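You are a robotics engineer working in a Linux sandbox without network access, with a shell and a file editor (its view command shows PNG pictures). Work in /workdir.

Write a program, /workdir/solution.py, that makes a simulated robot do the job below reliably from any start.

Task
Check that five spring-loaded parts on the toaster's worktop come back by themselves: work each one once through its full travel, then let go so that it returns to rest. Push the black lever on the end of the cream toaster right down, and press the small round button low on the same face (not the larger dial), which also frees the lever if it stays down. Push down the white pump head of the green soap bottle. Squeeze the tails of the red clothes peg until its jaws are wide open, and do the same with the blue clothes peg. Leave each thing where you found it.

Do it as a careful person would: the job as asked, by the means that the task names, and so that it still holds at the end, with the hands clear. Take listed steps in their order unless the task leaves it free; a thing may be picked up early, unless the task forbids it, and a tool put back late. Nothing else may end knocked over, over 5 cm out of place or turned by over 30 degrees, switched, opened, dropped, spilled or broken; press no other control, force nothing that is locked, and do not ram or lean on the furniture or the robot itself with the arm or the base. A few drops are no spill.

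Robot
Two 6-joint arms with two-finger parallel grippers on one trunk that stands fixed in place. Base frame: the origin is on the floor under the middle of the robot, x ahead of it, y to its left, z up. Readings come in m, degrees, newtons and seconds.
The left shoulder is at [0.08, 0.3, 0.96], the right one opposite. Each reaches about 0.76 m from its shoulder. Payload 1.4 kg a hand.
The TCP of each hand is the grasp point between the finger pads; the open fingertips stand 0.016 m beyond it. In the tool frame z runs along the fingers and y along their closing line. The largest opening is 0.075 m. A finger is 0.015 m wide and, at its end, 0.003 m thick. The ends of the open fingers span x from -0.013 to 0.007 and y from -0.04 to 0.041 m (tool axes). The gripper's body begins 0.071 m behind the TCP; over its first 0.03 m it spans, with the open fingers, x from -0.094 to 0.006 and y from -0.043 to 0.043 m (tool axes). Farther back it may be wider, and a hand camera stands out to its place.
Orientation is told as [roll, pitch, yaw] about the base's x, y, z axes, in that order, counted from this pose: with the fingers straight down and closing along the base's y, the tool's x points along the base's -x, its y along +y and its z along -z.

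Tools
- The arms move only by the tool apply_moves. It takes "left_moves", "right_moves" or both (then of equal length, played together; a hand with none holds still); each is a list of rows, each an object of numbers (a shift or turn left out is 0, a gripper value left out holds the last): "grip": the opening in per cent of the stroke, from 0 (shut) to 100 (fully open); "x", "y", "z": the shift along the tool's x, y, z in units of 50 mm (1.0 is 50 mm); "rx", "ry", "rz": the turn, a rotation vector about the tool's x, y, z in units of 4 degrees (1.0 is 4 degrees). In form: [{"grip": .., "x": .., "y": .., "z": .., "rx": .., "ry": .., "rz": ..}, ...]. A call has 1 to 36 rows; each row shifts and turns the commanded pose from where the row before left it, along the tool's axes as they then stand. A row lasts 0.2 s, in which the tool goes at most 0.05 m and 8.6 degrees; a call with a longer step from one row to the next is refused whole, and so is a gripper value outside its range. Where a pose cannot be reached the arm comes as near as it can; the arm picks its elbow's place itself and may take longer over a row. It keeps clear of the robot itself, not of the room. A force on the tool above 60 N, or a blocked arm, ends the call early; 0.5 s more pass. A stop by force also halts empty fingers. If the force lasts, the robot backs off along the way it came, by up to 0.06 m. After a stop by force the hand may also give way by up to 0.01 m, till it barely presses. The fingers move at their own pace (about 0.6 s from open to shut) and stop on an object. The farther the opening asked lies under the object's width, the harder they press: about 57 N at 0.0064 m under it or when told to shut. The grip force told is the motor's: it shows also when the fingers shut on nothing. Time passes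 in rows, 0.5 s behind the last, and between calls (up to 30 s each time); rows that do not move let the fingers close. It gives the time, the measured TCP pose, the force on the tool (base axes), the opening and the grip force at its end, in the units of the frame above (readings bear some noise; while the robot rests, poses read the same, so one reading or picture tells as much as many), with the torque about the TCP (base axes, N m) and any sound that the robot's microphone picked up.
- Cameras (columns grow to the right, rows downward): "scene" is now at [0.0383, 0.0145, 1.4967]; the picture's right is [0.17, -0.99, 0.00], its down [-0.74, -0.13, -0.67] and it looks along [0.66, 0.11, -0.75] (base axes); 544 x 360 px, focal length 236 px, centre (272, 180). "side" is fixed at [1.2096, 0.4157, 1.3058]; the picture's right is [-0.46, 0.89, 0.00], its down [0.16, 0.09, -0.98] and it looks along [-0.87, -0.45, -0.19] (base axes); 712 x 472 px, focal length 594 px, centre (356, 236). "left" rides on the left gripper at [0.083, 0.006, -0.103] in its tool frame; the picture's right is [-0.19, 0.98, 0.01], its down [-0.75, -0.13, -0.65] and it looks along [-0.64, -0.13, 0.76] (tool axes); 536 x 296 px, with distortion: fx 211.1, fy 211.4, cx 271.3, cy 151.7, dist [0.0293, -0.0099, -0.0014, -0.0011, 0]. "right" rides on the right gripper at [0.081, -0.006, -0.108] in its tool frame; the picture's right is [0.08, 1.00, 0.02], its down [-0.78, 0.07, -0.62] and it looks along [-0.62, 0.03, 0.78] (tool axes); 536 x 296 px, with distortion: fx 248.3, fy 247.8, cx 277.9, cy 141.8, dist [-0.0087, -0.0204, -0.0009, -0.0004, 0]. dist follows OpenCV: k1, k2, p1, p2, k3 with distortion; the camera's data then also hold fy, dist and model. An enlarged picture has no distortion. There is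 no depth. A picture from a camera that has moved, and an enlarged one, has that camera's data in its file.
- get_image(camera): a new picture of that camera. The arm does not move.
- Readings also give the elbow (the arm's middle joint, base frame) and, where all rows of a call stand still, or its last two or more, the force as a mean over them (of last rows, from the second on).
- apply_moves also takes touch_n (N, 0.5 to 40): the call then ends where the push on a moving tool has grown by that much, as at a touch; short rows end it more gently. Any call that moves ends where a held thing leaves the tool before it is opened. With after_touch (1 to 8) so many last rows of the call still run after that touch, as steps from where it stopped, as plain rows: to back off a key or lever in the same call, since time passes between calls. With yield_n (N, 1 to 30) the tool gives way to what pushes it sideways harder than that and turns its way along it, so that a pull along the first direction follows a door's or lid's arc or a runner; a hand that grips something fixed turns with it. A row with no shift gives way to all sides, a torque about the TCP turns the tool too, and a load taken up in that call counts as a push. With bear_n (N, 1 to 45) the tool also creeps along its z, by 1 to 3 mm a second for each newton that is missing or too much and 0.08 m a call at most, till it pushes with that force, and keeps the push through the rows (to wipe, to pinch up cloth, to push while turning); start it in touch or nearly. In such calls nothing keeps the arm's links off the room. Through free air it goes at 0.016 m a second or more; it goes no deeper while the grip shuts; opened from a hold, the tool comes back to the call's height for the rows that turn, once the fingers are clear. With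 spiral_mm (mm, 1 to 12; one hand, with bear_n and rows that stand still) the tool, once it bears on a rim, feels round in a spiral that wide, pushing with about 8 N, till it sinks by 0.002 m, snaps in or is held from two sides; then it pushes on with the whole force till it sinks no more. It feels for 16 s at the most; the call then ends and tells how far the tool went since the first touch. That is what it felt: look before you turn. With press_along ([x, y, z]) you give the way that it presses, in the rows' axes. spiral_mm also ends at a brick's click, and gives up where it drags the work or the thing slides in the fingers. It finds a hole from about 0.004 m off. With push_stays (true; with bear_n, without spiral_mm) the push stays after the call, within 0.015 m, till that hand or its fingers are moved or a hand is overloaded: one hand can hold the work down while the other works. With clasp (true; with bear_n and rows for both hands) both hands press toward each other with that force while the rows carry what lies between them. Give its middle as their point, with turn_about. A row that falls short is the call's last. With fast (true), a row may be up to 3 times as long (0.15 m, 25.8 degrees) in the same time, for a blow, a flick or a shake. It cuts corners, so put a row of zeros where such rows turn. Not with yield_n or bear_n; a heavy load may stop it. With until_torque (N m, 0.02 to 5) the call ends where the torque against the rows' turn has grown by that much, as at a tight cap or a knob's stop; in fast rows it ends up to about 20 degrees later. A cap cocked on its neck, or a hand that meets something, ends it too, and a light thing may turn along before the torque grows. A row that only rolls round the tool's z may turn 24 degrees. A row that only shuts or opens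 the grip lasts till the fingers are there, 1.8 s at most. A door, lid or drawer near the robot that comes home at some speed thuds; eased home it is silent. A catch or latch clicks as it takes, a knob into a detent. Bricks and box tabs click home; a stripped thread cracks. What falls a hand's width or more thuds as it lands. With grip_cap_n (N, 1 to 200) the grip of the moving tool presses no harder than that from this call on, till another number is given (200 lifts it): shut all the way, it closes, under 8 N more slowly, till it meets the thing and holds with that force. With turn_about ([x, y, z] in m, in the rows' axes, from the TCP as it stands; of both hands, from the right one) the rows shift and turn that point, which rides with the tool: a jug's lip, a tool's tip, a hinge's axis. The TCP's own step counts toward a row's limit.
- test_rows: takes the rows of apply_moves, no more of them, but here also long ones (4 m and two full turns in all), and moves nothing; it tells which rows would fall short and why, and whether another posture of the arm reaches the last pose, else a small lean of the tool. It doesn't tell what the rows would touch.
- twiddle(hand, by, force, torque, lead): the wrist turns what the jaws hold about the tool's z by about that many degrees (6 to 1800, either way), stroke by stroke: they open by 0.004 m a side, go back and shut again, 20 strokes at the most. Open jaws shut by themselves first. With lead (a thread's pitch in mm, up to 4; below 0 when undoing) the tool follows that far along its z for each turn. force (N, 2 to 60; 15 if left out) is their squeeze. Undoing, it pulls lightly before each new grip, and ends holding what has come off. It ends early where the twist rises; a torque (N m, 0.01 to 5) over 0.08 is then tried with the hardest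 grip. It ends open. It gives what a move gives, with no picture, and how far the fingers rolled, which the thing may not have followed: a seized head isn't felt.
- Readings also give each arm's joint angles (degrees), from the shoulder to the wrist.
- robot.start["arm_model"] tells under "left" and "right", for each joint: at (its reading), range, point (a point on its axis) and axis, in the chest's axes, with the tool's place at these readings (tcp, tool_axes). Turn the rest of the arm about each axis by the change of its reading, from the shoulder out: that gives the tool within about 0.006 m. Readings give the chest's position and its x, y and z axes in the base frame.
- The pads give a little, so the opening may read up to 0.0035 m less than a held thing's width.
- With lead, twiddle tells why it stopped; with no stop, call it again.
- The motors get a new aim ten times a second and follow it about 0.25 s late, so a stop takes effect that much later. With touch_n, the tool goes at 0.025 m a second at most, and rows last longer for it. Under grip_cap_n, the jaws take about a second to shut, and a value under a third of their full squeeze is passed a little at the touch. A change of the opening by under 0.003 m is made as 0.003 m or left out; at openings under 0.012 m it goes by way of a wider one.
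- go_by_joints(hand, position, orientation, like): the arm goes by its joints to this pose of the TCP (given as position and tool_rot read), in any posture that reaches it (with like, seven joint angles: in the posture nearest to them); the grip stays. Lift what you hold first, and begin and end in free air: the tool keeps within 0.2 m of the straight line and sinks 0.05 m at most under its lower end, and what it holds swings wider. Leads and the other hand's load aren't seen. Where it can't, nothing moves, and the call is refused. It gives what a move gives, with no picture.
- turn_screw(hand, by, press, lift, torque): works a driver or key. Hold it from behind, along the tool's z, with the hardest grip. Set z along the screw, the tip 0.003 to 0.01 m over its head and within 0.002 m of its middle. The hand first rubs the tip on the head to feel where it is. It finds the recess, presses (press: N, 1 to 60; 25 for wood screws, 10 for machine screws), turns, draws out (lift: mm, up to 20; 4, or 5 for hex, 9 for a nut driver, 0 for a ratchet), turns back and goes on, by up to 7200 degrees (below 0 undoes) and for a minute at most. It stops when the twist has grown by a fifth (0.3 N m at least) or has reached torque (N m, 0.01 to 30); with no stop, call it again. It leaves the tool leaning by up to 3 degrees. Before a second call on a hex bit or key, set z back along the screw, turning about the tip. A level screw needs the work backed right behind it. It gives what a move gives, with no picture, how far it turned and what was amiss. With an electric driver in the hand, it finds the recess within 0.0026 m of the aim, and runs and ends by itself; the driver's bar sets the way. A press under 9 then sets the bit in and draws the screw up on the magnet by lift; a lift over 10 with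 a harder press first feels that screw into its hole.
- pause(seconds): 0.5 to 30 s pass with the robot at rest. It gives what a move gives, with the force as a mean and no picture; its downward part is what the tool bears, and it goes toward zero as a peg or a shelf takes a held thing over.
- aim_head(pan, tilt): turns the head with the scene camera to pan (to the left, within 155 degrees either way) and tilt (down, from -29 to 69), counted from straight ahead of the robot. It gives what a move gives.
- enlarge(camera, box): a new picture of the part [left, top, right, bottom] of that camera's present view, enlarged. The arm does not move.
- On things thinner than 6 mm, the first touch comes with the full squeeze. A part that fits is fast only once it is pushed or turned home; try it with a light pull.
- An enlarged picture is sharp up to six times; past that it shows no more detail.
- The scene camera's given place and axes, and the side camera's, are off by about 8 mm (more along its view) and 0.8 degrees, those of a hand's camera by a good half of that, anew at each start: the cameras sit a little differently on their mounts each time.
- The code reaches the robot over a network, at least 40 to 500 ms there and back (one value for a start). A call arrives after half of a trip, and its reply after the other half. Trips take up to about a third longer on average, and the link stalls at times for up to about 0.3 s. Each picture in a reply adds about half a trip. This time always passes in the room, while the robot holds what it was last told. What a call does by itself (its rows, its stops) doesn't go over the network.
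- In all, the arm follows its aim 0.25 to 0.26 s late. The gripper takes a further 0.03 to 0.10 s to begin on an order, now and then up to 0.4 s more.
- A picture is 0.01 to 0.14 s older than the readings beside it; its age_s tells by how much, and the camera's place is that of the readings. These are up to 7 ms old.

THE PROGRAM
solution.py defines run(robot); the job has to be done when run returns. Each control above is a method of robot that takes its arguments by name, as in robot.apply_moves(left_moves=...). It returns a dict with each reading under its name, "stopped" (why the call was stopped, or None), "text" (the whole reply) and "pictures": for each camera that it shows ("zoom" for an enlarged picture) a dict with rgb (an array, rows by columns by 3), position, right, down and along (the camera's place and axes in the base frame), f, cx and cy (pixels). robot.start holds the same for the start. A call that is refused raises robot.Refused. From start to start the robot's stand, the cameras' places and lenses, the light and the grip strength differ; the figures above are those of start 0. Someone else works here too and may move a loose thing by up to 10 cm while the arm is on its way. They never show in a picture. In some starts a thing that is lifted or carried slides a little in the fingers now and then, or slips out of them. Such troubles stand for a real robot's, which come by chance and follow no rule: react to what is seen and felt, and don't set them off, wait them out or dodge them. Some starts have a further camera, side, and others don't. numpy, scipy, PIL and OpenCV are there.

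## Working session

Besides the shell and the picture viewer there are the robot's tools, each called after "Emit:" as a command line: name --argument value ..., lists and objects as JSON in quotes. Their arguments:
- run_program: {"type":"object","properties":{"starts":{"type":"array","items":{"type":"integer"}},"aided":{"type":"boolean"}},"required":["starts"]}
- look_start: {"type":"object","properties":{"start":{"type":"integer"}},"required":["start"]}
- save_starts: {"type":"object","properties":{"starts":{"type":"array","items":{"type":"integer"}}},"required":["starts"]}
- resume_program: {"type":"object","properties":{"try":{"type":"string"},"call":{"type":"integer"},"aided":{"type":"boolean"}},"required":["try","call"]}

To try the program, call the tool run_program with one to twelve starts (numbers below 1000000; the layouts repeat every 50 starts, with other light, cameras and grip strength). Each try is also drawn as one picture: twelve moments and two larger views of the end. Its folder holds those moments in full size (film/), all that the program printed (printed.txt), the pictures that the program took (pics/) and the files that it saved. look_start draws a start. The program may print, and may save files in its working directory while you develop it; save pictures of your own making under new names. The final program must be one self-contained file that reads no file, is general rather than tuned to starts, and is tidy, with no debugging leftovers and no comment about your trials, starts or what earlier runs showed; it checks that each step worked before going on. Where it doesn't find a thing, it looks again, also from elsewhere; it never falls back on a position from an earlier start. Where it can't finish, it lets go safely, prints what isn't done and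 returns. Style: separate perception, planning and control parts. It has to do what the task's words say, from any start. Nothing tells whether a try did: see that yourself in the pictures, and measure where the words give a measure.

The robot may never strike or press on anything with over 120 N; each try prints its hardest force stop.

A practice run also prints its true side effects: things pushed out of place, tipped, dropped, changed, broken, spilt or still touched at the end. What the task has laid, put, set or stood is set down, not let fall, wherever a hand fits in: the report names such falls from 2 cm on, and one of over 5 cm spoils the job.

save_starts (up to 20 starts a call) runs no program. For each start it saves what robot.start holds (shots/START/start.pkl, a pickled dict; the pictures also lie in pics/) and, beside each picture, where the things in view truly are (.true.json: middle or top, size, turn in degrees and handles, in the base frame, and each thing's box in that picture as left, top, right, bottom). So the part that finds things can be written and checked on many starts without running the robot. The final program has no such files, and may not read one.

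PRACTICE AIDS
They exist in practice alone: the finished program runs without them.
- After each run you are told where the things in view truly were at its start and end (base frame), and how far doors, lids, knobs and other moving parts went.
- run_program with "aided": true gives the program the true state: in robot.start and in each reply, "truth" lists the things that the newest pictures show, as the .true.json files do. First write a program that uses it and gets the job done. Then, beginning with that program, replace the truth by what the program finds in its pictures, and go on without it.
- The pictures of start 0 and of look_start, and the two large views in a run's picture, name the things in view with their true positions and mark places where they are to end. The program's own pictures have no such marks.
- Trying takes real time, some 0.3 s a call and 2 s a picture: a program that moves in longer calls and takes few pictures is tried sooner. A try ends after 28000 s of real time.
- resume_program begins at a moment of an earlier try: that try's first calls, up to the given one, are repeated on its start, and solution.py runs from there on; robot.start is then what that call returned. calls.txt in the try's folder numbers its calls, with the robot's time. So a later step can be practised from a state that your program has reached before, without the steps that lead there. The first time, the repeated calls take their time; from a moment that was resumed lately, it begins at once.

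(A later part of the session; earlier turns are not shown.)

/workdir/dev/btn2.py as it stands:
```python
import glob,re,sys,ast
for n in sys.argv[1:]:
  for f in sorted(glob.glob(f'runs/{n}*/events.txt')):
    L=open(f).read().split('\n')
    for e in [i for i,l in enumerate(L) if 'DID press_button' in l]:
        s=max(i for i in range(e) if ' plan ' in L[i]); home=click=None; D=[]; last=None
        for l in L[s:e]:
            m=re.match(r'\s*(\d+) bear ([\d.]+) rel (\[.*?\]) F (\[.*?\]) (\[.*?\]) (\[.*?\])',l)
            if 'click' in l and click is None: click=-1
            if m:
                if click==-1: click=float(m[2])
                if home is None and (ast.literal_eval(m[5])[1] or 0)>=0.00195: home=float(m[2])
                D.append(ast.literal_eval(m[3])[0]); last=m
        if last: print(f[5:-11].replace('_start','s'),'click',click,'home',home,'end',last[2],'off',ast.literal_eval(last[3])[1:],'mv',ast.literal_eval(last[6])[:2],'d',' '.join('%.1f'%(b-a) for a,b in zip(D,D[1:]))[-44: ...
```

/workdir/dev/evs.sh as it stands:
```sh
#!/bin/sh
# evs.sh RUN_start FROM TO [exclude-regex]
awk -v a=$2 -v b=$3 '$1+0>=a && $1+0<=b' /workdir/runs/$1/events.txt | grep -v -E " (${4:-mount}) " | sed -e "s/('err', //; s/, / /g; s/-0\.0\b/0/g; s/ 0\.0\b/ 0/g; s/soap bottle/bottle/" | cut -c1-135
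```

```bash
cd /workdir && ls && cat src/d_control.py src/e_job.py
```

```text
dev
pics
runs
shots
solution.py
src
src_v1
src_v2
src_v3
src_v4
src_v5
src_v6
src_v7
src_v8
start0
tmp
# ------------------------------------------------------------------------------- control

def command(arms, control, **arguments):
    """Makes a call that moves arms; tells what went wrong in it, if anything."""
    try:
        reply = control(**arguments)
    except arms[0].robot.Refused as refusal:
        return f"refused: {refusal}"
    for arm in arms:
        arm.read(reply)
    return reply["stopped"] or ("out of reach" if "out of reach" in reply["text"] else None)


def play(moves):
    """Plays the rows that are given for one arm or, equally many, for both."""
    arms = list(moves)
    for first in range(0, len(moves[arms[0]]), 36):
        rows = {arm.side + "_moves": moves[arm][first:first + 36] for arm in arms}
        trouble = command(arms, arms[0].robot.apply_moves, **rows)
        if trouble:
            for arm in arms:
                arm.settle(arm.motors)
            raise Setback(f"a move ended early: {trouble}")


class Arm:
    """Drives one arm. Postures passed in and out are true ones: readings plus the seen offsets."""

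    USUAL_LAG = np.array([0.3, 0.7, 0.7, 0.6, 0.4, 0.3]) * DEG
    USUAL_GIVE, MOST_GIVE = 0.0004, 0.001   # how far a newton bends the arm, unseen by its readings

    def __init__(self, robot, side):
        self.robot, self.side = robot, side
        self.model = ArmModel(robot.start, side)
        self.offsets = self.unloaded_offsets = np.zeros(6)
        self.lags = np.array([-self.USUAL_LAG, self.USUAL_LAG])
        self.sounds, self.approach, self.mount_checked = "", None, False
        self.read(robot.start)
        self.aim, self.force = self.motors, 0.0
        self.trail = way_from_rest(self.model, self.motors)
        self.rest = self.trail[0]

    @property
    def joints(self):
        return self.motors + self.offsets

    def tip(self):
        return self.model.pose(self.joints, self.approach.tool_point)[0]

    def depth(self):
        """How far the tool point is past the approach's place."""
        return (self.tip() - self.approach.place()) @ self.approach.direction()

    def miss(self):
        """How far the tool point is beside the approach's line."""
        return np.linalg.norm(self.tip() - self.approach.place(-self.depth()))

    def correct(self, offsets):
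        self.offsets = offsets
        if not self.force:
            self.unloaded_offsets = offsets

    def assume_depth(self, depth):
        """Takes the arm to have bent so that its tool point is truly at that depth."""
        self.correct(self._posture_at(self.approach.place(-depth)) - self.motors)

    def read(self, reply):
        self.motors = np.array(reply[self.side + "_joint angles"])[self.model.used] * DEG
        self.gap, self.felt = reply[self.side + "_finger_gap"], reply[self.side + "_ft_force"]
        self.sounds += str(reply.get("heard") or "")

    def _rows(self, postures, pace=None, count=None):
        """Leads the motors' aim through the postures, in count rows or by pace metres a row."""
        aims = np.vstack([self.aim, np.clip(postures - self.offsets, self.model.low, self.model.high)])
        aims = np.vstack([np.linspace(a, b, 5)[:-1] for a, b in itertools.pairwise(aims)] + [aims[-1]])
        shifts, turns = self._steps(aims)
        lengths = np.maximum(np.linalg.norm(shifts, axis=1), 0.33 * np.linalg.norm(turns, axis=1))
        along = np.append(0, np.cumsum(lengths + 1e-9))
        time = np.linspace(0, 1, (count or int(np.ceil(along[-1] / pace))) + 1)
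        eased = along[-1] * time ** 2 * (3 - 2 * time)
        aims = np.column_stack([np.interp(eased, along, angles) for angles in aims.T])
        shifts, turns = self._steps(aims)
        self.aim = aims[-1]
        return [dict(zip(("x", "y", "z", "rx", "ry", "rz"), map(float, row)))
                for row in np.hstack([shifts / 0.05, turns / (4 * DEG)])] + [{}]

    def _steps(self, postures):
        places, axes = self.model.pose(postures)
        back = np.swapaxes(axes[:-1], -1, -2)
        return turned(back, np.diff(places, axis=0)), rotation_vector(back @ axes[1:])

    def _lag(self, way):
        """How far friction keeps the joints behind their aim when they are to go that way."""
        return self.lags.mean(0) + np.ptp(self.lags, axis=0) / 2 * np.clip(way / (0.3 * DEG), -1, 1)

    def follow(self, postures, pace):
        """Moves through free air, and notes how far the joints lag."""
        before, way = self.motors, postures[-1] - postures[-2]
        play({self: self._rows(postures[1:] + self._lag(way), pace)})
        lag, moved = self.aim - self.motors, self.motors - before
        if np.abs(lag).max() > 4 * DEG:
            self.settle(self.motors)
            raise Setback(f"the {self.side} arm is held back")
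        sense, bounds = np.sign(way), ((way > 0).astype(int), range(6))
        surprise = lag - self.lags[bounds]
        telling = (moved * sense > 0.5 * DEG) | (surprise * sense > 0)
        self.lags[bounds] += 0.35 * surprise * (telling & (np.abs(lag) < 2 * DEG))

    def settle(self, motors):
        """Has the robot itself set its aim to a posture close by, which clears any slip of it."""
        place, axes = self.model.pose(motors)
        angles = Rotation.from_matrix(axes @ FINGERS_DOWN).as_euler("xyz", degrees=True)
        like = np.zeros(7)
        like[self.model.used] = motors / DEG
        trouble = command([self], self.robot.go_by_joints, hand=self.side, position=place.tolist(),
                          orientation=angles.tolist(), like=like.tolist())
        self.aim, self.force = self.motors if trouble else motors, 0.0

    def set_out(self, path, approach):
        """Goes from rest to where an approach begins."""
        self.trail = path - self.offsets
        self.follow(path, 0.027)
        self.approach = approach

    def withdraw(self):
        """Goes to rest by the way it came."""
        nearest = np.linalg.norm(self.trail - self.motors, axis=1).argmin()
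        self.follow(np.vstack([self.motors, self.trail[nearest::-1]]) + self.offsets, 0.027)
        self.settle(self.rest)

    def _posture_at(self, place):
        return self.model.solve(place, self.approach.axes, self.approach.tool_point, self.joints,
                                margin=np.abs(self.offsets) + DEG)[0]

    def go(self, place, pace=0.006):
        """A short free move of the approach's tool point."""
        self.follow(np.array([self.joints, self._posture_at(place)]), pace)

    def _pushing(self, *pairs):
        """For pairs of depth and force, the aims at which the tool, held there, pushes so hard."""
        approach = self.approach
        postures = [self._posture_at(approach.place(-depth)) for depth, _ in pairs]
        leads = [self.model.lead(posture, approach.tool_point, approach.push(force))
                 for posture, (_, force) in zip(postures, pairs)]
        self.force = pairs[-1][1]
        return np.add(postures, leads) + self._lag(postures[-1] - self.joints)

    def bear(self, depth, force=0.0):
        play({self: self._rows(self._pushing((depth, force)), pace=0.005)})

    def down_stroke(self, force):
        """Rows that bring the part to the end of its travel, evenly, and hold it with a force."""
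        end = self.approach.contact.stroke
        pairs = [(end + self.USUAL_GIVE * push, push) for push in (force / 2, force)]
        return self._rows(self._pushing(*pairs), count=11)

    def up_stroke(self):
        """Rows that let the part come back behind the fingers, evenly."""
        depth, self.offsets = self.depth(), self.unloaded_offsets
        return self._rows(self._pushing((depth, self.force / 2), (0, 0), (-0.008, 0)), count=11)

    def strength(self, depth=None):
        """The most force that the arm can push with, as it stands or at a depth."""
        approach, motors = self.approach, self.motors
        if depth is not None:
            motors = self._posture_at(approach.place(-depth)) - self.offsets
        return self.model.strength(motors, approach.tool_point, approach.direction())

    def grip(self, gap, rows=1):
        openings = np.clip(100 * np.linspace(self.gap, gap, rows + 1)[1:] / FULL_GAP, 0, 100)
        play({self: [{"grip": float(opening)} for opening in openings] + [{}, {}]})

    def touch(self):
        """Goes on along the approach till the tool stays behind its aim, and rests there lightly."""
        wanted = self.depth()
        while self.depth() < 0.015:
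            before = self.depth()
            wanted += 0.004
            self.bear(wanted)
            if wanted - self.depth() > 0.005 and self.depth() - before < 0.0015:
                self.bear(self.depth(), 2.5)
                return
        raise Setback(f"the fingers met nothing beside the {self.approach.thing.name}")

    def check_hold(self):
        approach = self.approach
        if self.depth() > approach.contact.stroke + 0.012 + self.force * self.MOST_GIVE:
            self.bear(self.depth())
            self.go(self.tip() - 0.03 * approach.axes[:, 2])
            raise Setback(f"the fingers slipped off the {approach.thing.name}")

    def lean_harder(self, step):
        """Adds to the push, if the arm can, and follows the part for as long as it gives way."""
        force = min(self.force + max(step, 0.1 * self.force), self.strength())
        if force < self.force + 1:
            return False
        for _ in range(8):
            before = self.depth()
            self.bear(before, force)
            self.check_hold()
            if self.depth() - before < 0.006:
                break
        if self.felt[2] < force - 8:    # the robot drops its aim if a part gives way between calls
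            self.settle(self.motors)
        return True

    def poke_harder(self):
        """Adds a little to a level push; tells whether the thing still stands fast."""
        before = self.depth()
        self.bear(before + 0.001, self.force + 1.5)
        return self.depth() - before < (0.0018 if self.force > 11 else 0.004)

    def slide(self, place, axes):
        """Slides a held thing just over the worktop, till the tool has that place and those axes."""
        approach, lift = self.approach, 0.002 * UP
        shares = np.linspace(0, 1, 6)[:, None]
        turns = Rotation.from_rotvec(shares * rotation_vector(axes @ approach.axes.T)).as_matrix()
        places = self.tip() + shares * (place - self.tip()) + lift
        postures, _ = self.model.solve(places, turns @ approach.axes, approach.tool_point,
                                       self.joints, margin=np.abs(self.offsets) + DEG)
        approach.axes, self.force = axes, 0.0
        self.follow(np.vstack([self.joints, postures]), 0.006)

    def let_go(self):
        """Lets go of the part and draws off to where the approach began."""
        if self.approach is None:
            return
        approach = self.approach
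        if self.gap < approach.contact.gap - 0.005:
            self.grip(approach.contact.gap)     # at once: a peg would creep out of slow fingers
        if self.force:
            play({self: self.up_stroke()})
        self.offsets = self.unloaded_offsets
        if self.depth() > -0.018:
            self.go(self.tip() - (self.depth() + 0.022) * approach.direction())
        self.follow(np.array([self.motors, self.trail[-1]]) + self.offsets, 0.012)
        self.approach = None


class Eyes:
    """Takes the pictures and keeps the worktop's state up to date."""

    HEAD_AIMS = ((0, 47), (14, 43), (-14, 52))
    OFFSET_SPREAD = np.array([0.7, 1, 1, 2.5, 2.5, 2.5]) * DEG

    def __init__(self, robot, worktop):
        self.robot, self.worktop = robot, worktop
        self.head_aim = self.wide_view = None

    def _enlarge(self, camera, wide_view, pixels, margin):
        reply = self.robot.enlarge(camera=camera, box=wide_view.box_round(pixels, margin))
        return View(reply["pictures"]["zoom"])

    def _head_view(self, points, margin):
        return self._enlarge("scene", self.wide_view, self.wide_view.project(points), margin)

    def _aim_head(self, aim):
        if aim != self.head_aim:
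            self.robot.aim_head(pan=aim[0], tilt=aim[1])
            self.wide_view = View(self.robot.get_image(camera="scene")["pictures"]["scene"])
            self.head_aim = aim

    def _hidden(self, view, thing):
        """The part of a head camera's picture in which the bottle would hide another thing."""
        bottle = self.worktop.bottle
        if thing is bottle or bottle.state is None:
            return None
        return cv2.dilate(paint(view.size, sum(view.draw(bottle, bottle.state), [])), np.ones((7, 7)))

    def _confirm(self, thing, guess):
        """Fits the thing in a close picture by the head camera; tells whether it is there."""
        view = self._head_view(thing.corners(guess), 10)
        state, met = fit_in_view(view, thing, guess, 30, self._hidden(view, thing))
        if met < thing.CRISP_SHARE or abs(state[SCALE] - 1) > 0.15:
            return False
        thing.state = state
        if thing is self.worktop.toaster:
            self.worktop.height = state[HEIGHT]
        return True

    def _find(self, overview, thing):
        guesses = sightings(overview, thing, self.worktop.height, self._hidden(overview, thing))
        if thing.state is not None:
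            guesses += [thing.with_travel(travel) for travel in thing.RESTS]
        return any(self._confirm(thing, guess) for guess in guesses)

    def survey(self, wanted, things=None):
        """Finds the things with the head camera, and looks round if the wanted one is missing."""
        missing = things or self.worktop.things
        for aim in self.HEAD_AIMS:
            self._aim_head(aim)
            area = grid((0.3, 0.75), (-0.28, 0.28), self.worktop.height + np.array([0, 0.1]))
            overview = self._head_view(area @ rotation(UP, aim[0] * DEG).T, 0)
            missing = [thing for thing in missing if not self._find(overview, thing)]
            if all(thing is not wanted and thing.state is not None for thing in missing):
                return
        if wanted in missing:
            raise Setback(f"the {wanted.name} was not found")

    def is_at_rest(self, thing):
        """Whether the thing's sprung part fits the head camera's picture better at rest than in."""
        self.survey(thing, [thing])
        view = self._head_view(thing.corners(), 10)
        fits = [fit_in_view(view, thing, thing.with_travel(travel), 10, self._hidden(view, thing))
                for travel in (0, thing.STROKE)]
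        return share_met(fits[0]) >= share_met(fits[1])

    def check_mount(self, arm):
        """Finds how the hand camera sits on its bracket, unless that is known already."""
        if arm.mount_checked:
            return
        model, wide = arm.model, arm.model.wide_view
        fits = [(model.mount, 0.6)]
        for gap in (FULL_GAP, 0.055, 0.035):
            arm.grip(gap)
            tips = wide.project(np.vstack(both_fingers(FINGER_END, arm.gap)), model.mount)
            fits.append(fit_mount(self._enlarge(arm.side, wide, tips, 30), model.mount, arm.gap))
            if share_met(fits[-1]) > 0.85:
                break
        model.mount, arm.mount_checked = max(fits, key=share_met)[0], True

    def look(self, arm, rough=False, travel=None):
        """Fits the thing in the hand camera's picture: corrects its state and the arm's offsets.

        travel tells about how far the sprung part is in by now. Gives whether the thing was seen.
        """
        thing, model, wide = arm.approach.thing, arm.model, arm.model.wide_view
        margin = 70 if rough else 30
        guess = np.concatenate([thing.state, arm.offsets])
        spread = np.concatenate([[0.01, 0.01, 0.007, 1.5 * DEG, 0, 0], self.OFFSET_SPREAD])
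        spread *= 1.0 if rough else 0.4
        if travel is not None:
            guess[TRAVEL], spread[TRAVEL] = travel, 0.003
        pixels = wide.project(thing.corners(guess), model.camera(arm.joints))
        view = self._enlarge(arm.side, wide, pixels, margin)

        def draw(numbers):
            return view.draw(thing, numbers[:6], model.camera(arm.motors + numbers[6:]))
        numbers, met = fit_outline([view.tone(colour) for colour in thing.colours], draw, guess,
                                   spread, margin * view.focal / wide.focal, 4 if rough else 3,
                                   gripper_mask(view, model.mount, arm.gap))
        if met > thing.CRISP_SHARE and np.abs(numbers[6:] / self.OFFSET_SPREAD).max() < 5:
            thing.state = numbers[:6]
            arm.correct(numbers[6:])
            return True
        return not rough and self.look(arm, True, travel)

    def guide(self, arm, rough=False):
        if not self.look(arm, rough):
            raise Setback(f"the {arm.approach.thing.name} is not where it was seen")

# ------------------------------------------------------------------------------- the job

class Job:
    ATTEMPTS = 5
    FIRM_PUSH, MOST_PUSH, MOST_POKE = 42, 47, 22

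    def __init__(self, robot):
        self.worktop = Worktop()
        self.eyes = Eyes(robot, self.worktop)
        self.arms = [Arm(robot, "left"), Arm(robot, "right")]
        self.arms_out = self.arms[::-1]     # away from rest, in the order in which they set out
        self.tried_axes, self.strokes, self.setbacks = [], 0, 0

    def carry_out(self):
        """Does the steps in their order; gives the names of those that were not done."""
        toaster, bottle, red_peg, blue_peg = self.worktop.things
        steps = [("toaster lever", self.push_lever, toaster, False),
                 ("toaster button", self.press_button, toaster, True),
                 ("soap pump", self.push_pump, bottle, True),
                 ("red peg", self.squeeze, red_peg, True),
                 ("blue peg", self.squeeze, blue_peg, True)]
        return [step[0] for step in steps if not self.attempt(*step)]

    def attempt(self, name, work, thing, springs_back):
        """Works a part once and sees that it is back; tries anew where it could not be worked."""
        self.tried_axes, self.strokes, self.setbacks, worked = [], 0, 0, False
        while not worked and self.setbacks < self.ATTEMPTS and self.strokes < thing.MOST_STROKES:
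            try:
                self.clear_hands()
                self.eyes.survey(thing)
                work(thing)
                worked = True
            except Setback as setback:
                print(f"{name}: {setback}")
                self.setbacks += self.ATTEMPTS if isinstance(setback, DeadEnd) else 1
        for _ in range(self.ATTEMPTS):
            try:
                self.clear_hands()
                return worked and (not springs_back or self.eyes.is_at_rest(thing))
            except Setback as setback:
                print(f"after the {name}: {setback}")
        return False

    def clear_hands(self, but=0):
        """Lets go gently and brings the arms to rest, out of the head's view; but so many stay."""
        while len(self.arms_out) > but:
            arm = self.arms_out[-1]
            arm.let_go()
            arm.withdraw()
            self.arms_out.pop()
            self.eyes.check_mount(arm)

    def reach(self, contact):
        """Brings the better free arm to where its camera sees the thing."""
        self.worktop.busy_arm = None
        for busy in self.arms_out:
            centres, radii = busy.model.balls(busy.joints, busy.gap)
            self.worktop.busy_arm = contact.thing.to_base(busy.approach.thing.to_local(centres)), radii
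        plans = [(*best_approach(self.worktop, arm.model, arm.rest, contact, self.tried_axes), arm)
                 for arm in self.arms if arm not in self.arms_out]
        cost, approach, lookout, arm = min(plans, key=lambda plan: plan[0])
        if not np.isfinite(cost):
            raise Setback(f"no hand gets at the {contact.thing.name}")
        self.tried_axes.append(approach.axes)
        arm.grip(contact.gap)
        arm.correct(arm.offsets / 2)
        path = route(self.worktop, arm.model, arm.joints, lookout, contact.gap)
        self.arms_out.append(arm)
        arm.set_out(path, approach)
        self.eyes.guide(arm, rough=True)
        return arm

    def close_in(self, contact, short_by):
        """Brings a hand's fingers to just short of the contact, guided by its camera."""
        arm = self.reach(contact)
        arm.go(arm.approach.place(short_by + 0.016))
        self.line_up(arm, short_by)
        return arm

    def line_up(self, arm, short_by):
        self.eyes.guide(arm)
        for share in (1, 0.7, 0.7, 0.5, 0.5):    # play in the joints can make a full step overshoot
            arm.go(arm.tip() + share * (arm.approach.place(short_by) - arm.tip()))
            self.eyes.guide(arm)
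            if arm.miss() < 0.0025:
                break
        if arm.miss() > 0.005:
            raise Setback(f"the fingers do not line up with the {arm.approach.thing.name}")

    def lean_home(self, arm, step):
        """Leans on a part ever harder, till the hand camera shows that it goes no farther."""
        stroke, travels = arm.approach.contact.stroke, {-np.inf: -np.inf}
        while True:
            if arm.depth() > min(stroke - 0.008, arm.approach.thing.state[TRAVEL] + 0.02):
                if self.eyes.look(arm, travel=min(arm.depth(), stroke)):
                    travel = travels[arm.force] = arm.depth()
                    before = max(far for force, far in travels.items() if force < arm.force - 2.9)
                    if stroke - 0.0045 < travel < before + 0.0007:
                        return
            if sum(each.force for each in self.arms) >= self.MOST_PUSH or not arm.lean_harder(step):
                break
        if max(travels.values()) < stroke - 0.0045:
            raise Setback(f"the {arm.approach.thing.name} is too stiff")

    def push_lever(self, toaster):
        arm = self.close_in(leaning_contact(toaster, toaster.LEVER_TOP), 0.008 - toaster.state[TRAVEL])
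        self.strokes += 1
        arm.bear(toaster.state[TRAVEL])
        self.lean_home(arm, step=2)

    def push_pump(self, bottle):
        """Each wavering would give more soap, so the head goes down, and up, in one even move."""
        hands = self.arms_out
        arm = self.close_in(leaning_contact(bottle, bottle.HEAD_TOP), 0.008)
        depth = bottle.STROKE + arm.USUAL_GIVE * self.FIRM_PUSH
        if arm.strength(depth) < self.FIRM_PUSH:
            self.bring_other_hand(leaning_contact(bottle, bottle.SPOUT_TOP))
            self.line_up(arm, 0.006)
        strengths = {hand: hand.strength(depth) for hand in hands}
        share = (self.FIRM_PUSH - 4) / max(sum(strengths.values()), self.FIRM_PUSH)
        self.strokes += 1
        for hand in hands:
            hand.bear(-0.003)
        play({hand: hand.down_stroke(share * strengths[hand]) for hand in hands})
        for hand in hands:
            hand.check_hold()
        arm = max(hands, key=strengths.get)
        arm.assume_depth(min(arm.depth(), bottle.STROKE))
        self.lean_home(arm, step=4)
        play({hand: hand.up_stroke() for hand in hands})

    def bring_other_hand(self, contact):
        """Brings the free hand in beside one that may be too weak alone, if it can be done."""
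        for _ in range(3):
            try:
                self.close_in(contact, 0.008)
                return
            except Setback as setback:
                print(f"second hand: {setback}")
                self.clear_hands(but=1)

    def press_button(self, toaster):
        """Presses the button, which clicks early in its travel: at some 0.6 of the full force."""
        arm = self.close_in(poking_contact(toaster), 0.006)
        self.strokes += 1
        arm.sounds, click, stands_fast = "", np.inf, True
        arm.bear(0.001)
        while arm.force < 6 or (stands_fast and arm.force < min(1.75 * click + 2, self.MOST_POKE)):
            stands_fast = arm.poke_harder()
            if arm.miss() > 0.005:      # play in the joints can make it seem so
                self.eyes.guide(arm)
            if arm.miss() > 0.007:
                raise Setback("the fingers slipped off the button")
            if "click" in arm.sounds:
                click = min(click, arm.force)
        if click > arm.force:
            raise Setback("the button did not click")
        if arm.force < 1.5 * click:
            raise DeadEnd("it clicked, but is too stiff to go home before the toaster slides")

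    def squeeze(self, peg):
        """Shuts the fingers on the tails; their opening, and a thud, tell that the tails have met."""
        arm = self.close_in(pinching_contact(peg), 0.014)
        if peg.as_found is None:
            peg.as_found = arm.approach.thing.state
        arm.touch()
        arm.grip(peg.TAIL_WIDTH + 0.009, rows=2)    # a tilted hand has to sink as it shuts
        arm.sounds = ""
        arm.grip(0)
        least, most = np.array(peg.SQUEEZED_WIDTH) * peg.state[SCALE]
        if not least < arm.gap < most + 0.0015 * ("thud" in arm.sounds):
            peg.overlap += 0.004 if arm.gap <= least else -0.003
            raise Setback(f"the fingers shut to {1000 * arm.gap:.1f} mm, not on the tails' ends")
        self.put_back(arm, peg)

    def put_back(self, arm, peg):
        """Lets go of a held peg where and how it was found, and sees that it lies so."""
        approach = arm.approach
        along_fingers = np.cross(approach.axes[:, 1], UP)
        along_fingers *= along_fingers @ approach.thing.forward()
        shift, turn = peg.way_back(approach.thing.state, approach.contact.spot)
        turn -= np.arcsin(np.cross(approach.thing.forward(), unit(along_fingers))[2])
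        shift[HEIGHT] = 0
        arm.slide(*best_release(self.worktop, arm.model, arm.joints, approach, shift, turn))
        self.clear_hands()
        self.eyes.survey(peg, [peg])
        shift, turn = peg.way_back(peg.state)
        if abs(turn) > 24 * DEG or np.linalg.norm(shift[:2]) > 0.04:
            raise Setback("it does not lie as it was found")


def run(robot):
    not_done = Job(robot).carry_out()
    print("Not done: " + ", ".join(not_done) if not_done else "All five parts came back.")
```

```bash
cd /workdir && python3 dev/btn2.py 044; sh dev/evs.sh 044_start3 15 70; diff -r src src_v8
```

```text
044s12 click 9.0 home 15.0 end 18.0 off [-9.5, -21.6] mv [4, -1] d 0.7 1.2 0.5 0.9 0.7 1.1 1.1 0.6 1.0 0.6 -4.1
044s12 click 9.0 home None end 12.0 off [-5.4, -11.3] mv [5, -1] d 0.1 1.4 0.8 0.9 0.8 0.8 0.6 0.8
044s12 click 9.0 home 15.0 end 18.0 off [-3.1, -1.0] mv [5, -1] d 1.1 1.0 0.2 1.8 0.9 0.8 1.0 1.0 1.1 -0.1 1.0
044s3 click 13.5 home None end 18.0 off [-31.9, -17.0] mv [25, -27] d .1 -0.2 0.9 0.1 0.8 0.8 0.7 0.3 0.7 0.5 32.3
044s3 click None home None end 6.0 off [-1.9, 1.3] mv [36, -34] d 0.8 0.1 1.0 5.5
044s3 click None home None end 6.0 off [-3.5, -0.6] mv [40, -36] d 1.2 0.8 -0.2 4.6
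044s3 click None home None end 6.0 off [-3.4, -1.8] mv [42, -39] d 0.1 1.2 0.6 2.6
 15 head blue peg [1.0 1.0 0.39 0.39] [-0.4 0.8 -9.4 -0.2 -1.8 0])
 15 plan toaster 8.4 [-20 70 -75] tipover -65 askew -25
 15 plan toaster 0.8 [-20 70 -60] tipover -54 askew -30
 16 grip right 0 45.7 rel None [0 0 0 0 0] None
 18 look toaster [0.99] [-1.8 -1.3 -4.8 -0.2 0 0]) off [0.2 0.5 0.4 0 -0.5 -0.4] rel [-64.0 -40.6 5.5] trav 0
 19 go right miss [0.3 -0.9 0.9] rel [-21.1 -0.3 0.9]
 20 look toaster [0.93] [-1.9 0.1 -4.1 -0.4 0 0]) off [0.1 0.5 0.4 -0.4 -0.2 -0.7] rel [-19.3 -1.3 1.2] trav 0
 21 go right miss [1.5 -1.0 0.9] rel [-4.3 0.5 0.9]
 22 look toaster [0.91] [-1.5 0.2 -3.7 -0.5 0 0]) off [0.2 0.5 0.4 -0.6 -0.1 -0.9] rel [-4.4 0.4 1.2] trav 0
 23 bear 0 rel [-1.7 0.8 -0.5] F [-1.8 0.7 -0.2] [0 0 0 0 0] [0 0 0 0]
 24 bear 1.5 rel [-1.1 -1.0 -1.7] F [-3.4 0.3 -1.3] [0 0 0 0 0] [0 0 0 0]
 25 bear 3.0 rel [0 0.1 -0.1] F [-3.4 2.5 0.1] [0 0 0 0 0] [0 0 0 0]
 26 bear 4.5 rel [-0.2 -0.1 -0.6] F [-5.7 1.2 0.2] [0 0 0 0 0] [0 0 0 0]
 27 bear 6.0 rel [0.7 -0.7 -0.6] F [-5.1 3.5 -0.5] [0 0 0 0 0] [0 0 0 0]
 28 bear 7.5 rel [0.8 -0.7 -0.5] F [-6.2 4.7 0] [0 0 0 0 0] [0 0 0 0]
 29 bear 9.0 rel [1.6 -0.5 -0.9] F [-7.3 6.4 -0.8] [0 0.0003 0 0 0] [0 0 0 0]
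 30 bear 10.5 rel [2.4 -0.9 -0.9] F [-11.2 5.6 0.2] [0 0.0005 0 0 0] [0 0 0 0]
 31 bear 12.0 rel [3.1 -1.2 -1.4] F [-9.2 8.2 1.0] [0 0.0007 0 0 0] [0 0 0 0]
 32 HEARD/STOP click None
 32 bear 13.5 rel [3.4 -1.7 -2.6] F [-13.3 4.6 2.2] [0 0.0008 0 0 0] [0 0 0 0]
 33 bear 15.0 rel [4.1 -1.8 -2.8] F [-8.5 11.8 2.7] [0 0.001 0 0 0] [0 0 0 0]
 34 bear 16.5 rel [4.6 -2.6 -4.8] F [-12.2 9.9 2.7] [0 0.0011 0 0 0] [0 0 0 0]
 35 look toaster [0.92] [-0.1 -1.9 -3.4 -0.7 0 0]) off [0.3 0.5 0.3 -1.0 -0.4 -0.9] rel [0.5 0 -4.1] trav 0
 36 bear 18.0 rel [36.9 -31.9 -17.0] F [-1.6 5.7 -0.2] [0.0 0 0 0 0] [25 -27 0 -1]
 38 look toaster [0.91] [-2.9 12.4 -4.0 0.1 0 0]) off [1.2 0.2 0.7 -0.7 0.1 -0.9] rel [2.5 -40.9 -15.5] trav 0
 38 look toaster [0.57] [-2.9 12.4 -4.0 0.1 0 0]) off [1.2 0.2 0.7 -0.7 0.1 -0.9] rel [2.5 -40.9 -15.5] trav 0
 38 DID press_button toaster [('r' 18.0 0 [2.5 -40.9 -15.5])] [0 0 0 0 0]
 38 PRINT toaster button: the fingers slipped off the button
 39 bear stroke right 0 rel [-7.1 2.4 -0.9] F [-1.2 -1.3 0] [0 0 0 0 0] [32 -29 0 -2]
 40 go right miss [-0.2 -0.6 -2.0] rel [-21.6 1.9 -2.9]
 45 head toaster [0.98] [-2.1 -0.8 -9.9 0 0 0])
 46 head bottle [0.97] [0.5 -0.9 -11.2 -0.5 0 0])
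 47 head red peg [1.0 1.0 0.5 0.5] [0.2 0.1 -9.9 0.1 -0.5 0])
 48 head blue peg [1.0 1.0 0.39 0.39] [0 0.6 -9.9 -0.2 -1.8 0])
 48 plan toaster 10.1 [-20 70 -90] tipover -70 askew -17
 48 plan toaster 1.6 [-30 65 -45] tipover -40 askew -33
 49 grip right 0 45.3 rel None [0 0 0 0 0] None
 51 look toaster [1.0] [-1.1 1.1 -6.4 -0.2 0 0]) off [0.0 0.7 0.5 -0.1 -0.5 0.1] rel [-59.6 -43.0 30.6] trav 0
 52 go right miss [-0.8 0.4 0.9] rel [-22.8 -0.4 0.9]
 53 look toaster [0.96] [-0.7 0.9 -6.1 -0.4 0 0]) off [0.1 0.7 0.5 -0.5 -0.5 -0.2] rel [-23.7 0.5 1.7] trav 0
 54 go right miss [0.4 0.8 0.1] rel [-6.4 0.8 0.1]
 55 look toaster [1.0] [-0.4 1.3 -5.6 -0.6 0 0]) off [0.1 0.7 0.5 -0.8 -0.3 -0.5] rel [-6.0 0.7 0.7] trav 0
 56 bear 0 rel [-0.3 -0.4 -1.4] F [-5.3 -3.1 0.2] [0 0 0 0 0] [33 -29 0 -2]
 57 bear 1.5 rel [0.5 0.3 0.3] F [-2.5 0.8 0.1] [0 0 0 0 0] [33 -29 0 -2]
 58 bear 3.0 rel [0.6 0.6 -0.2] F [1.4 4.4 1.1] [0 0 0 0 0] [33 -29 0 -2]
 59 bear 4.5 rel [1.6 -1.2 0.3] F [-5.4 0.5 0.2] [0 0 0 0 0] [33 -29 0 -2]
 60 bear 6.0 rel [7.1 -1.9 1.3] F [-1.3 5.2 0.4] [0 0 0 0 0] [36 -34 0 -2]
 60 DID press_button toaster [('r' 6.0 0 [7.1 -1.9 1.3])] [0 0 0 0 0]
 60 PRINT toaster button: the button did not click
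 61 bear stroke right 0 rel [-7.8 0.1 -1.6] F [4.1 1.6 -0.1] [0 0 0 0 0] [36 -34 0 -2]
 62 go right miss [-1.1 0.5 -2.7] rel [-23.0 -0.5 -4.3]
 67 head toaster [0.98] [-2.1 0.5 -10.2 -0.4 0 0])
 68 head bottle [0.96] [0.5 -1.0 -11.3 -0.5 0 0])
 69 head red peg [1.0 1.0 0.49 0.5] [0.3 0.1 -10.2 0.1 -0.4 0])
 70 head blue peg [1.0 1.0 0.39 0.4] [0.1 0.6 -10.2 -0.2 -1.7 0])
 70 plan toaster 10.2 [-20 70 -90] tipover -70 askew -17
 70 plan toaster 2.3 [-20 70 -90] tipover -70 askew -17
diff -r src/c_plan.py src_v8/c_plan.py
173,177d172
<     def push(self, force):
<         """The force as a vector. A hard level push also bears down, lest the thing slide away."""
<         downward = 0.6 * max(force - 8, 0) if self.contact.direction[2] == 0 else 0
<         return force * self.direction() - downward * UP
< 
diff -r src/d_control.py src_v8/d_control.py
143c143
<         leads = [self.model.lead(posture, approach.tool_point, approach.push(force))
---
>         leads = [self.model.lead(posture, approach.tool_point, force * approach.direction())
210a211,212
>         if self.miss() > 0.007:
>             raise Setback(f"the fingers slipped on the {self.approach.thing.name}")
diff -r src/e_job.py src_v8/e_job.py
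148c148
<         while arm.force < 6 or (stands_fast and arm.force < min(1.75 * click + 2, self.MOST_POKE)):
---
>         while arm.force < 6 or (stands_fast and arm.force < min(1.75 * click + 1, self.MOST_POKE)):
150,153d149
<             if arm.miss() > 0.005:      # play in the joints can make it seem so
<                 self.eyes.guide(arm)
<             if arm.miss() > 0.007:
<                 raise Setback("the fingers slipped off the button")
```

```bash
cd /workdir && ls runs/044_start3 runs/044_start3/film | head -60; for r in 040 042; do python3 dev/btn2.py $r; done
```

```text
runs/044_start3:
calls.txt
events.txt
film
film.png
fits.pkl
log.pkl
pics
printed.txt
solution.py

runs/044_start3/film:
00_0s.png
01_11s.png
02_25s.png
03_36s.png
04_47s.png
05_69s.png
06_81s.png
07_102s.png
08_114s.png
09_128s.png
10_152s.png
11_169s.png
042s12 click None home None end 4.5 off [-3.3, -6.2] mv [0, 0] d -0.1 0.7 1.6
042s12 click None home None end 6.0 off [-6.9, -9.6] mv [0, 0] d 0.9 0.6 0.5 5.0
042s12 click None home None end 7.5 off [-4.1, -5.8] mv [0, 0] d 0.2 0.9 0.9 1.4 0.8
042s12 click None home None end 6.0 off [-3.1, -6.4] mv [0, 0] d 0.3 0.4 0.6 1.0
042s3 click None home None end 6.0 off [-3.5, -6.6] mv [0, 0] d 0.8 0.0 0.7 0.9
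042s3 click 15.0 home None end 19.5 off [-4.9, -6.1] mv [0, 0] d  0.9 0.0 0.8 0.5 0.9 0.4 1.2 0.7 0.9 0.0 0.9
042s3 click None home None end 6.0 off [-6.6, -9.1] mv [1, -1] d 0.6 -0.1 0.8 6.7
042s3 click None home None end 6.0 off [-3.7, -6.6] mv [2, -3] d -0.2 1.0 0.8 2.1
```

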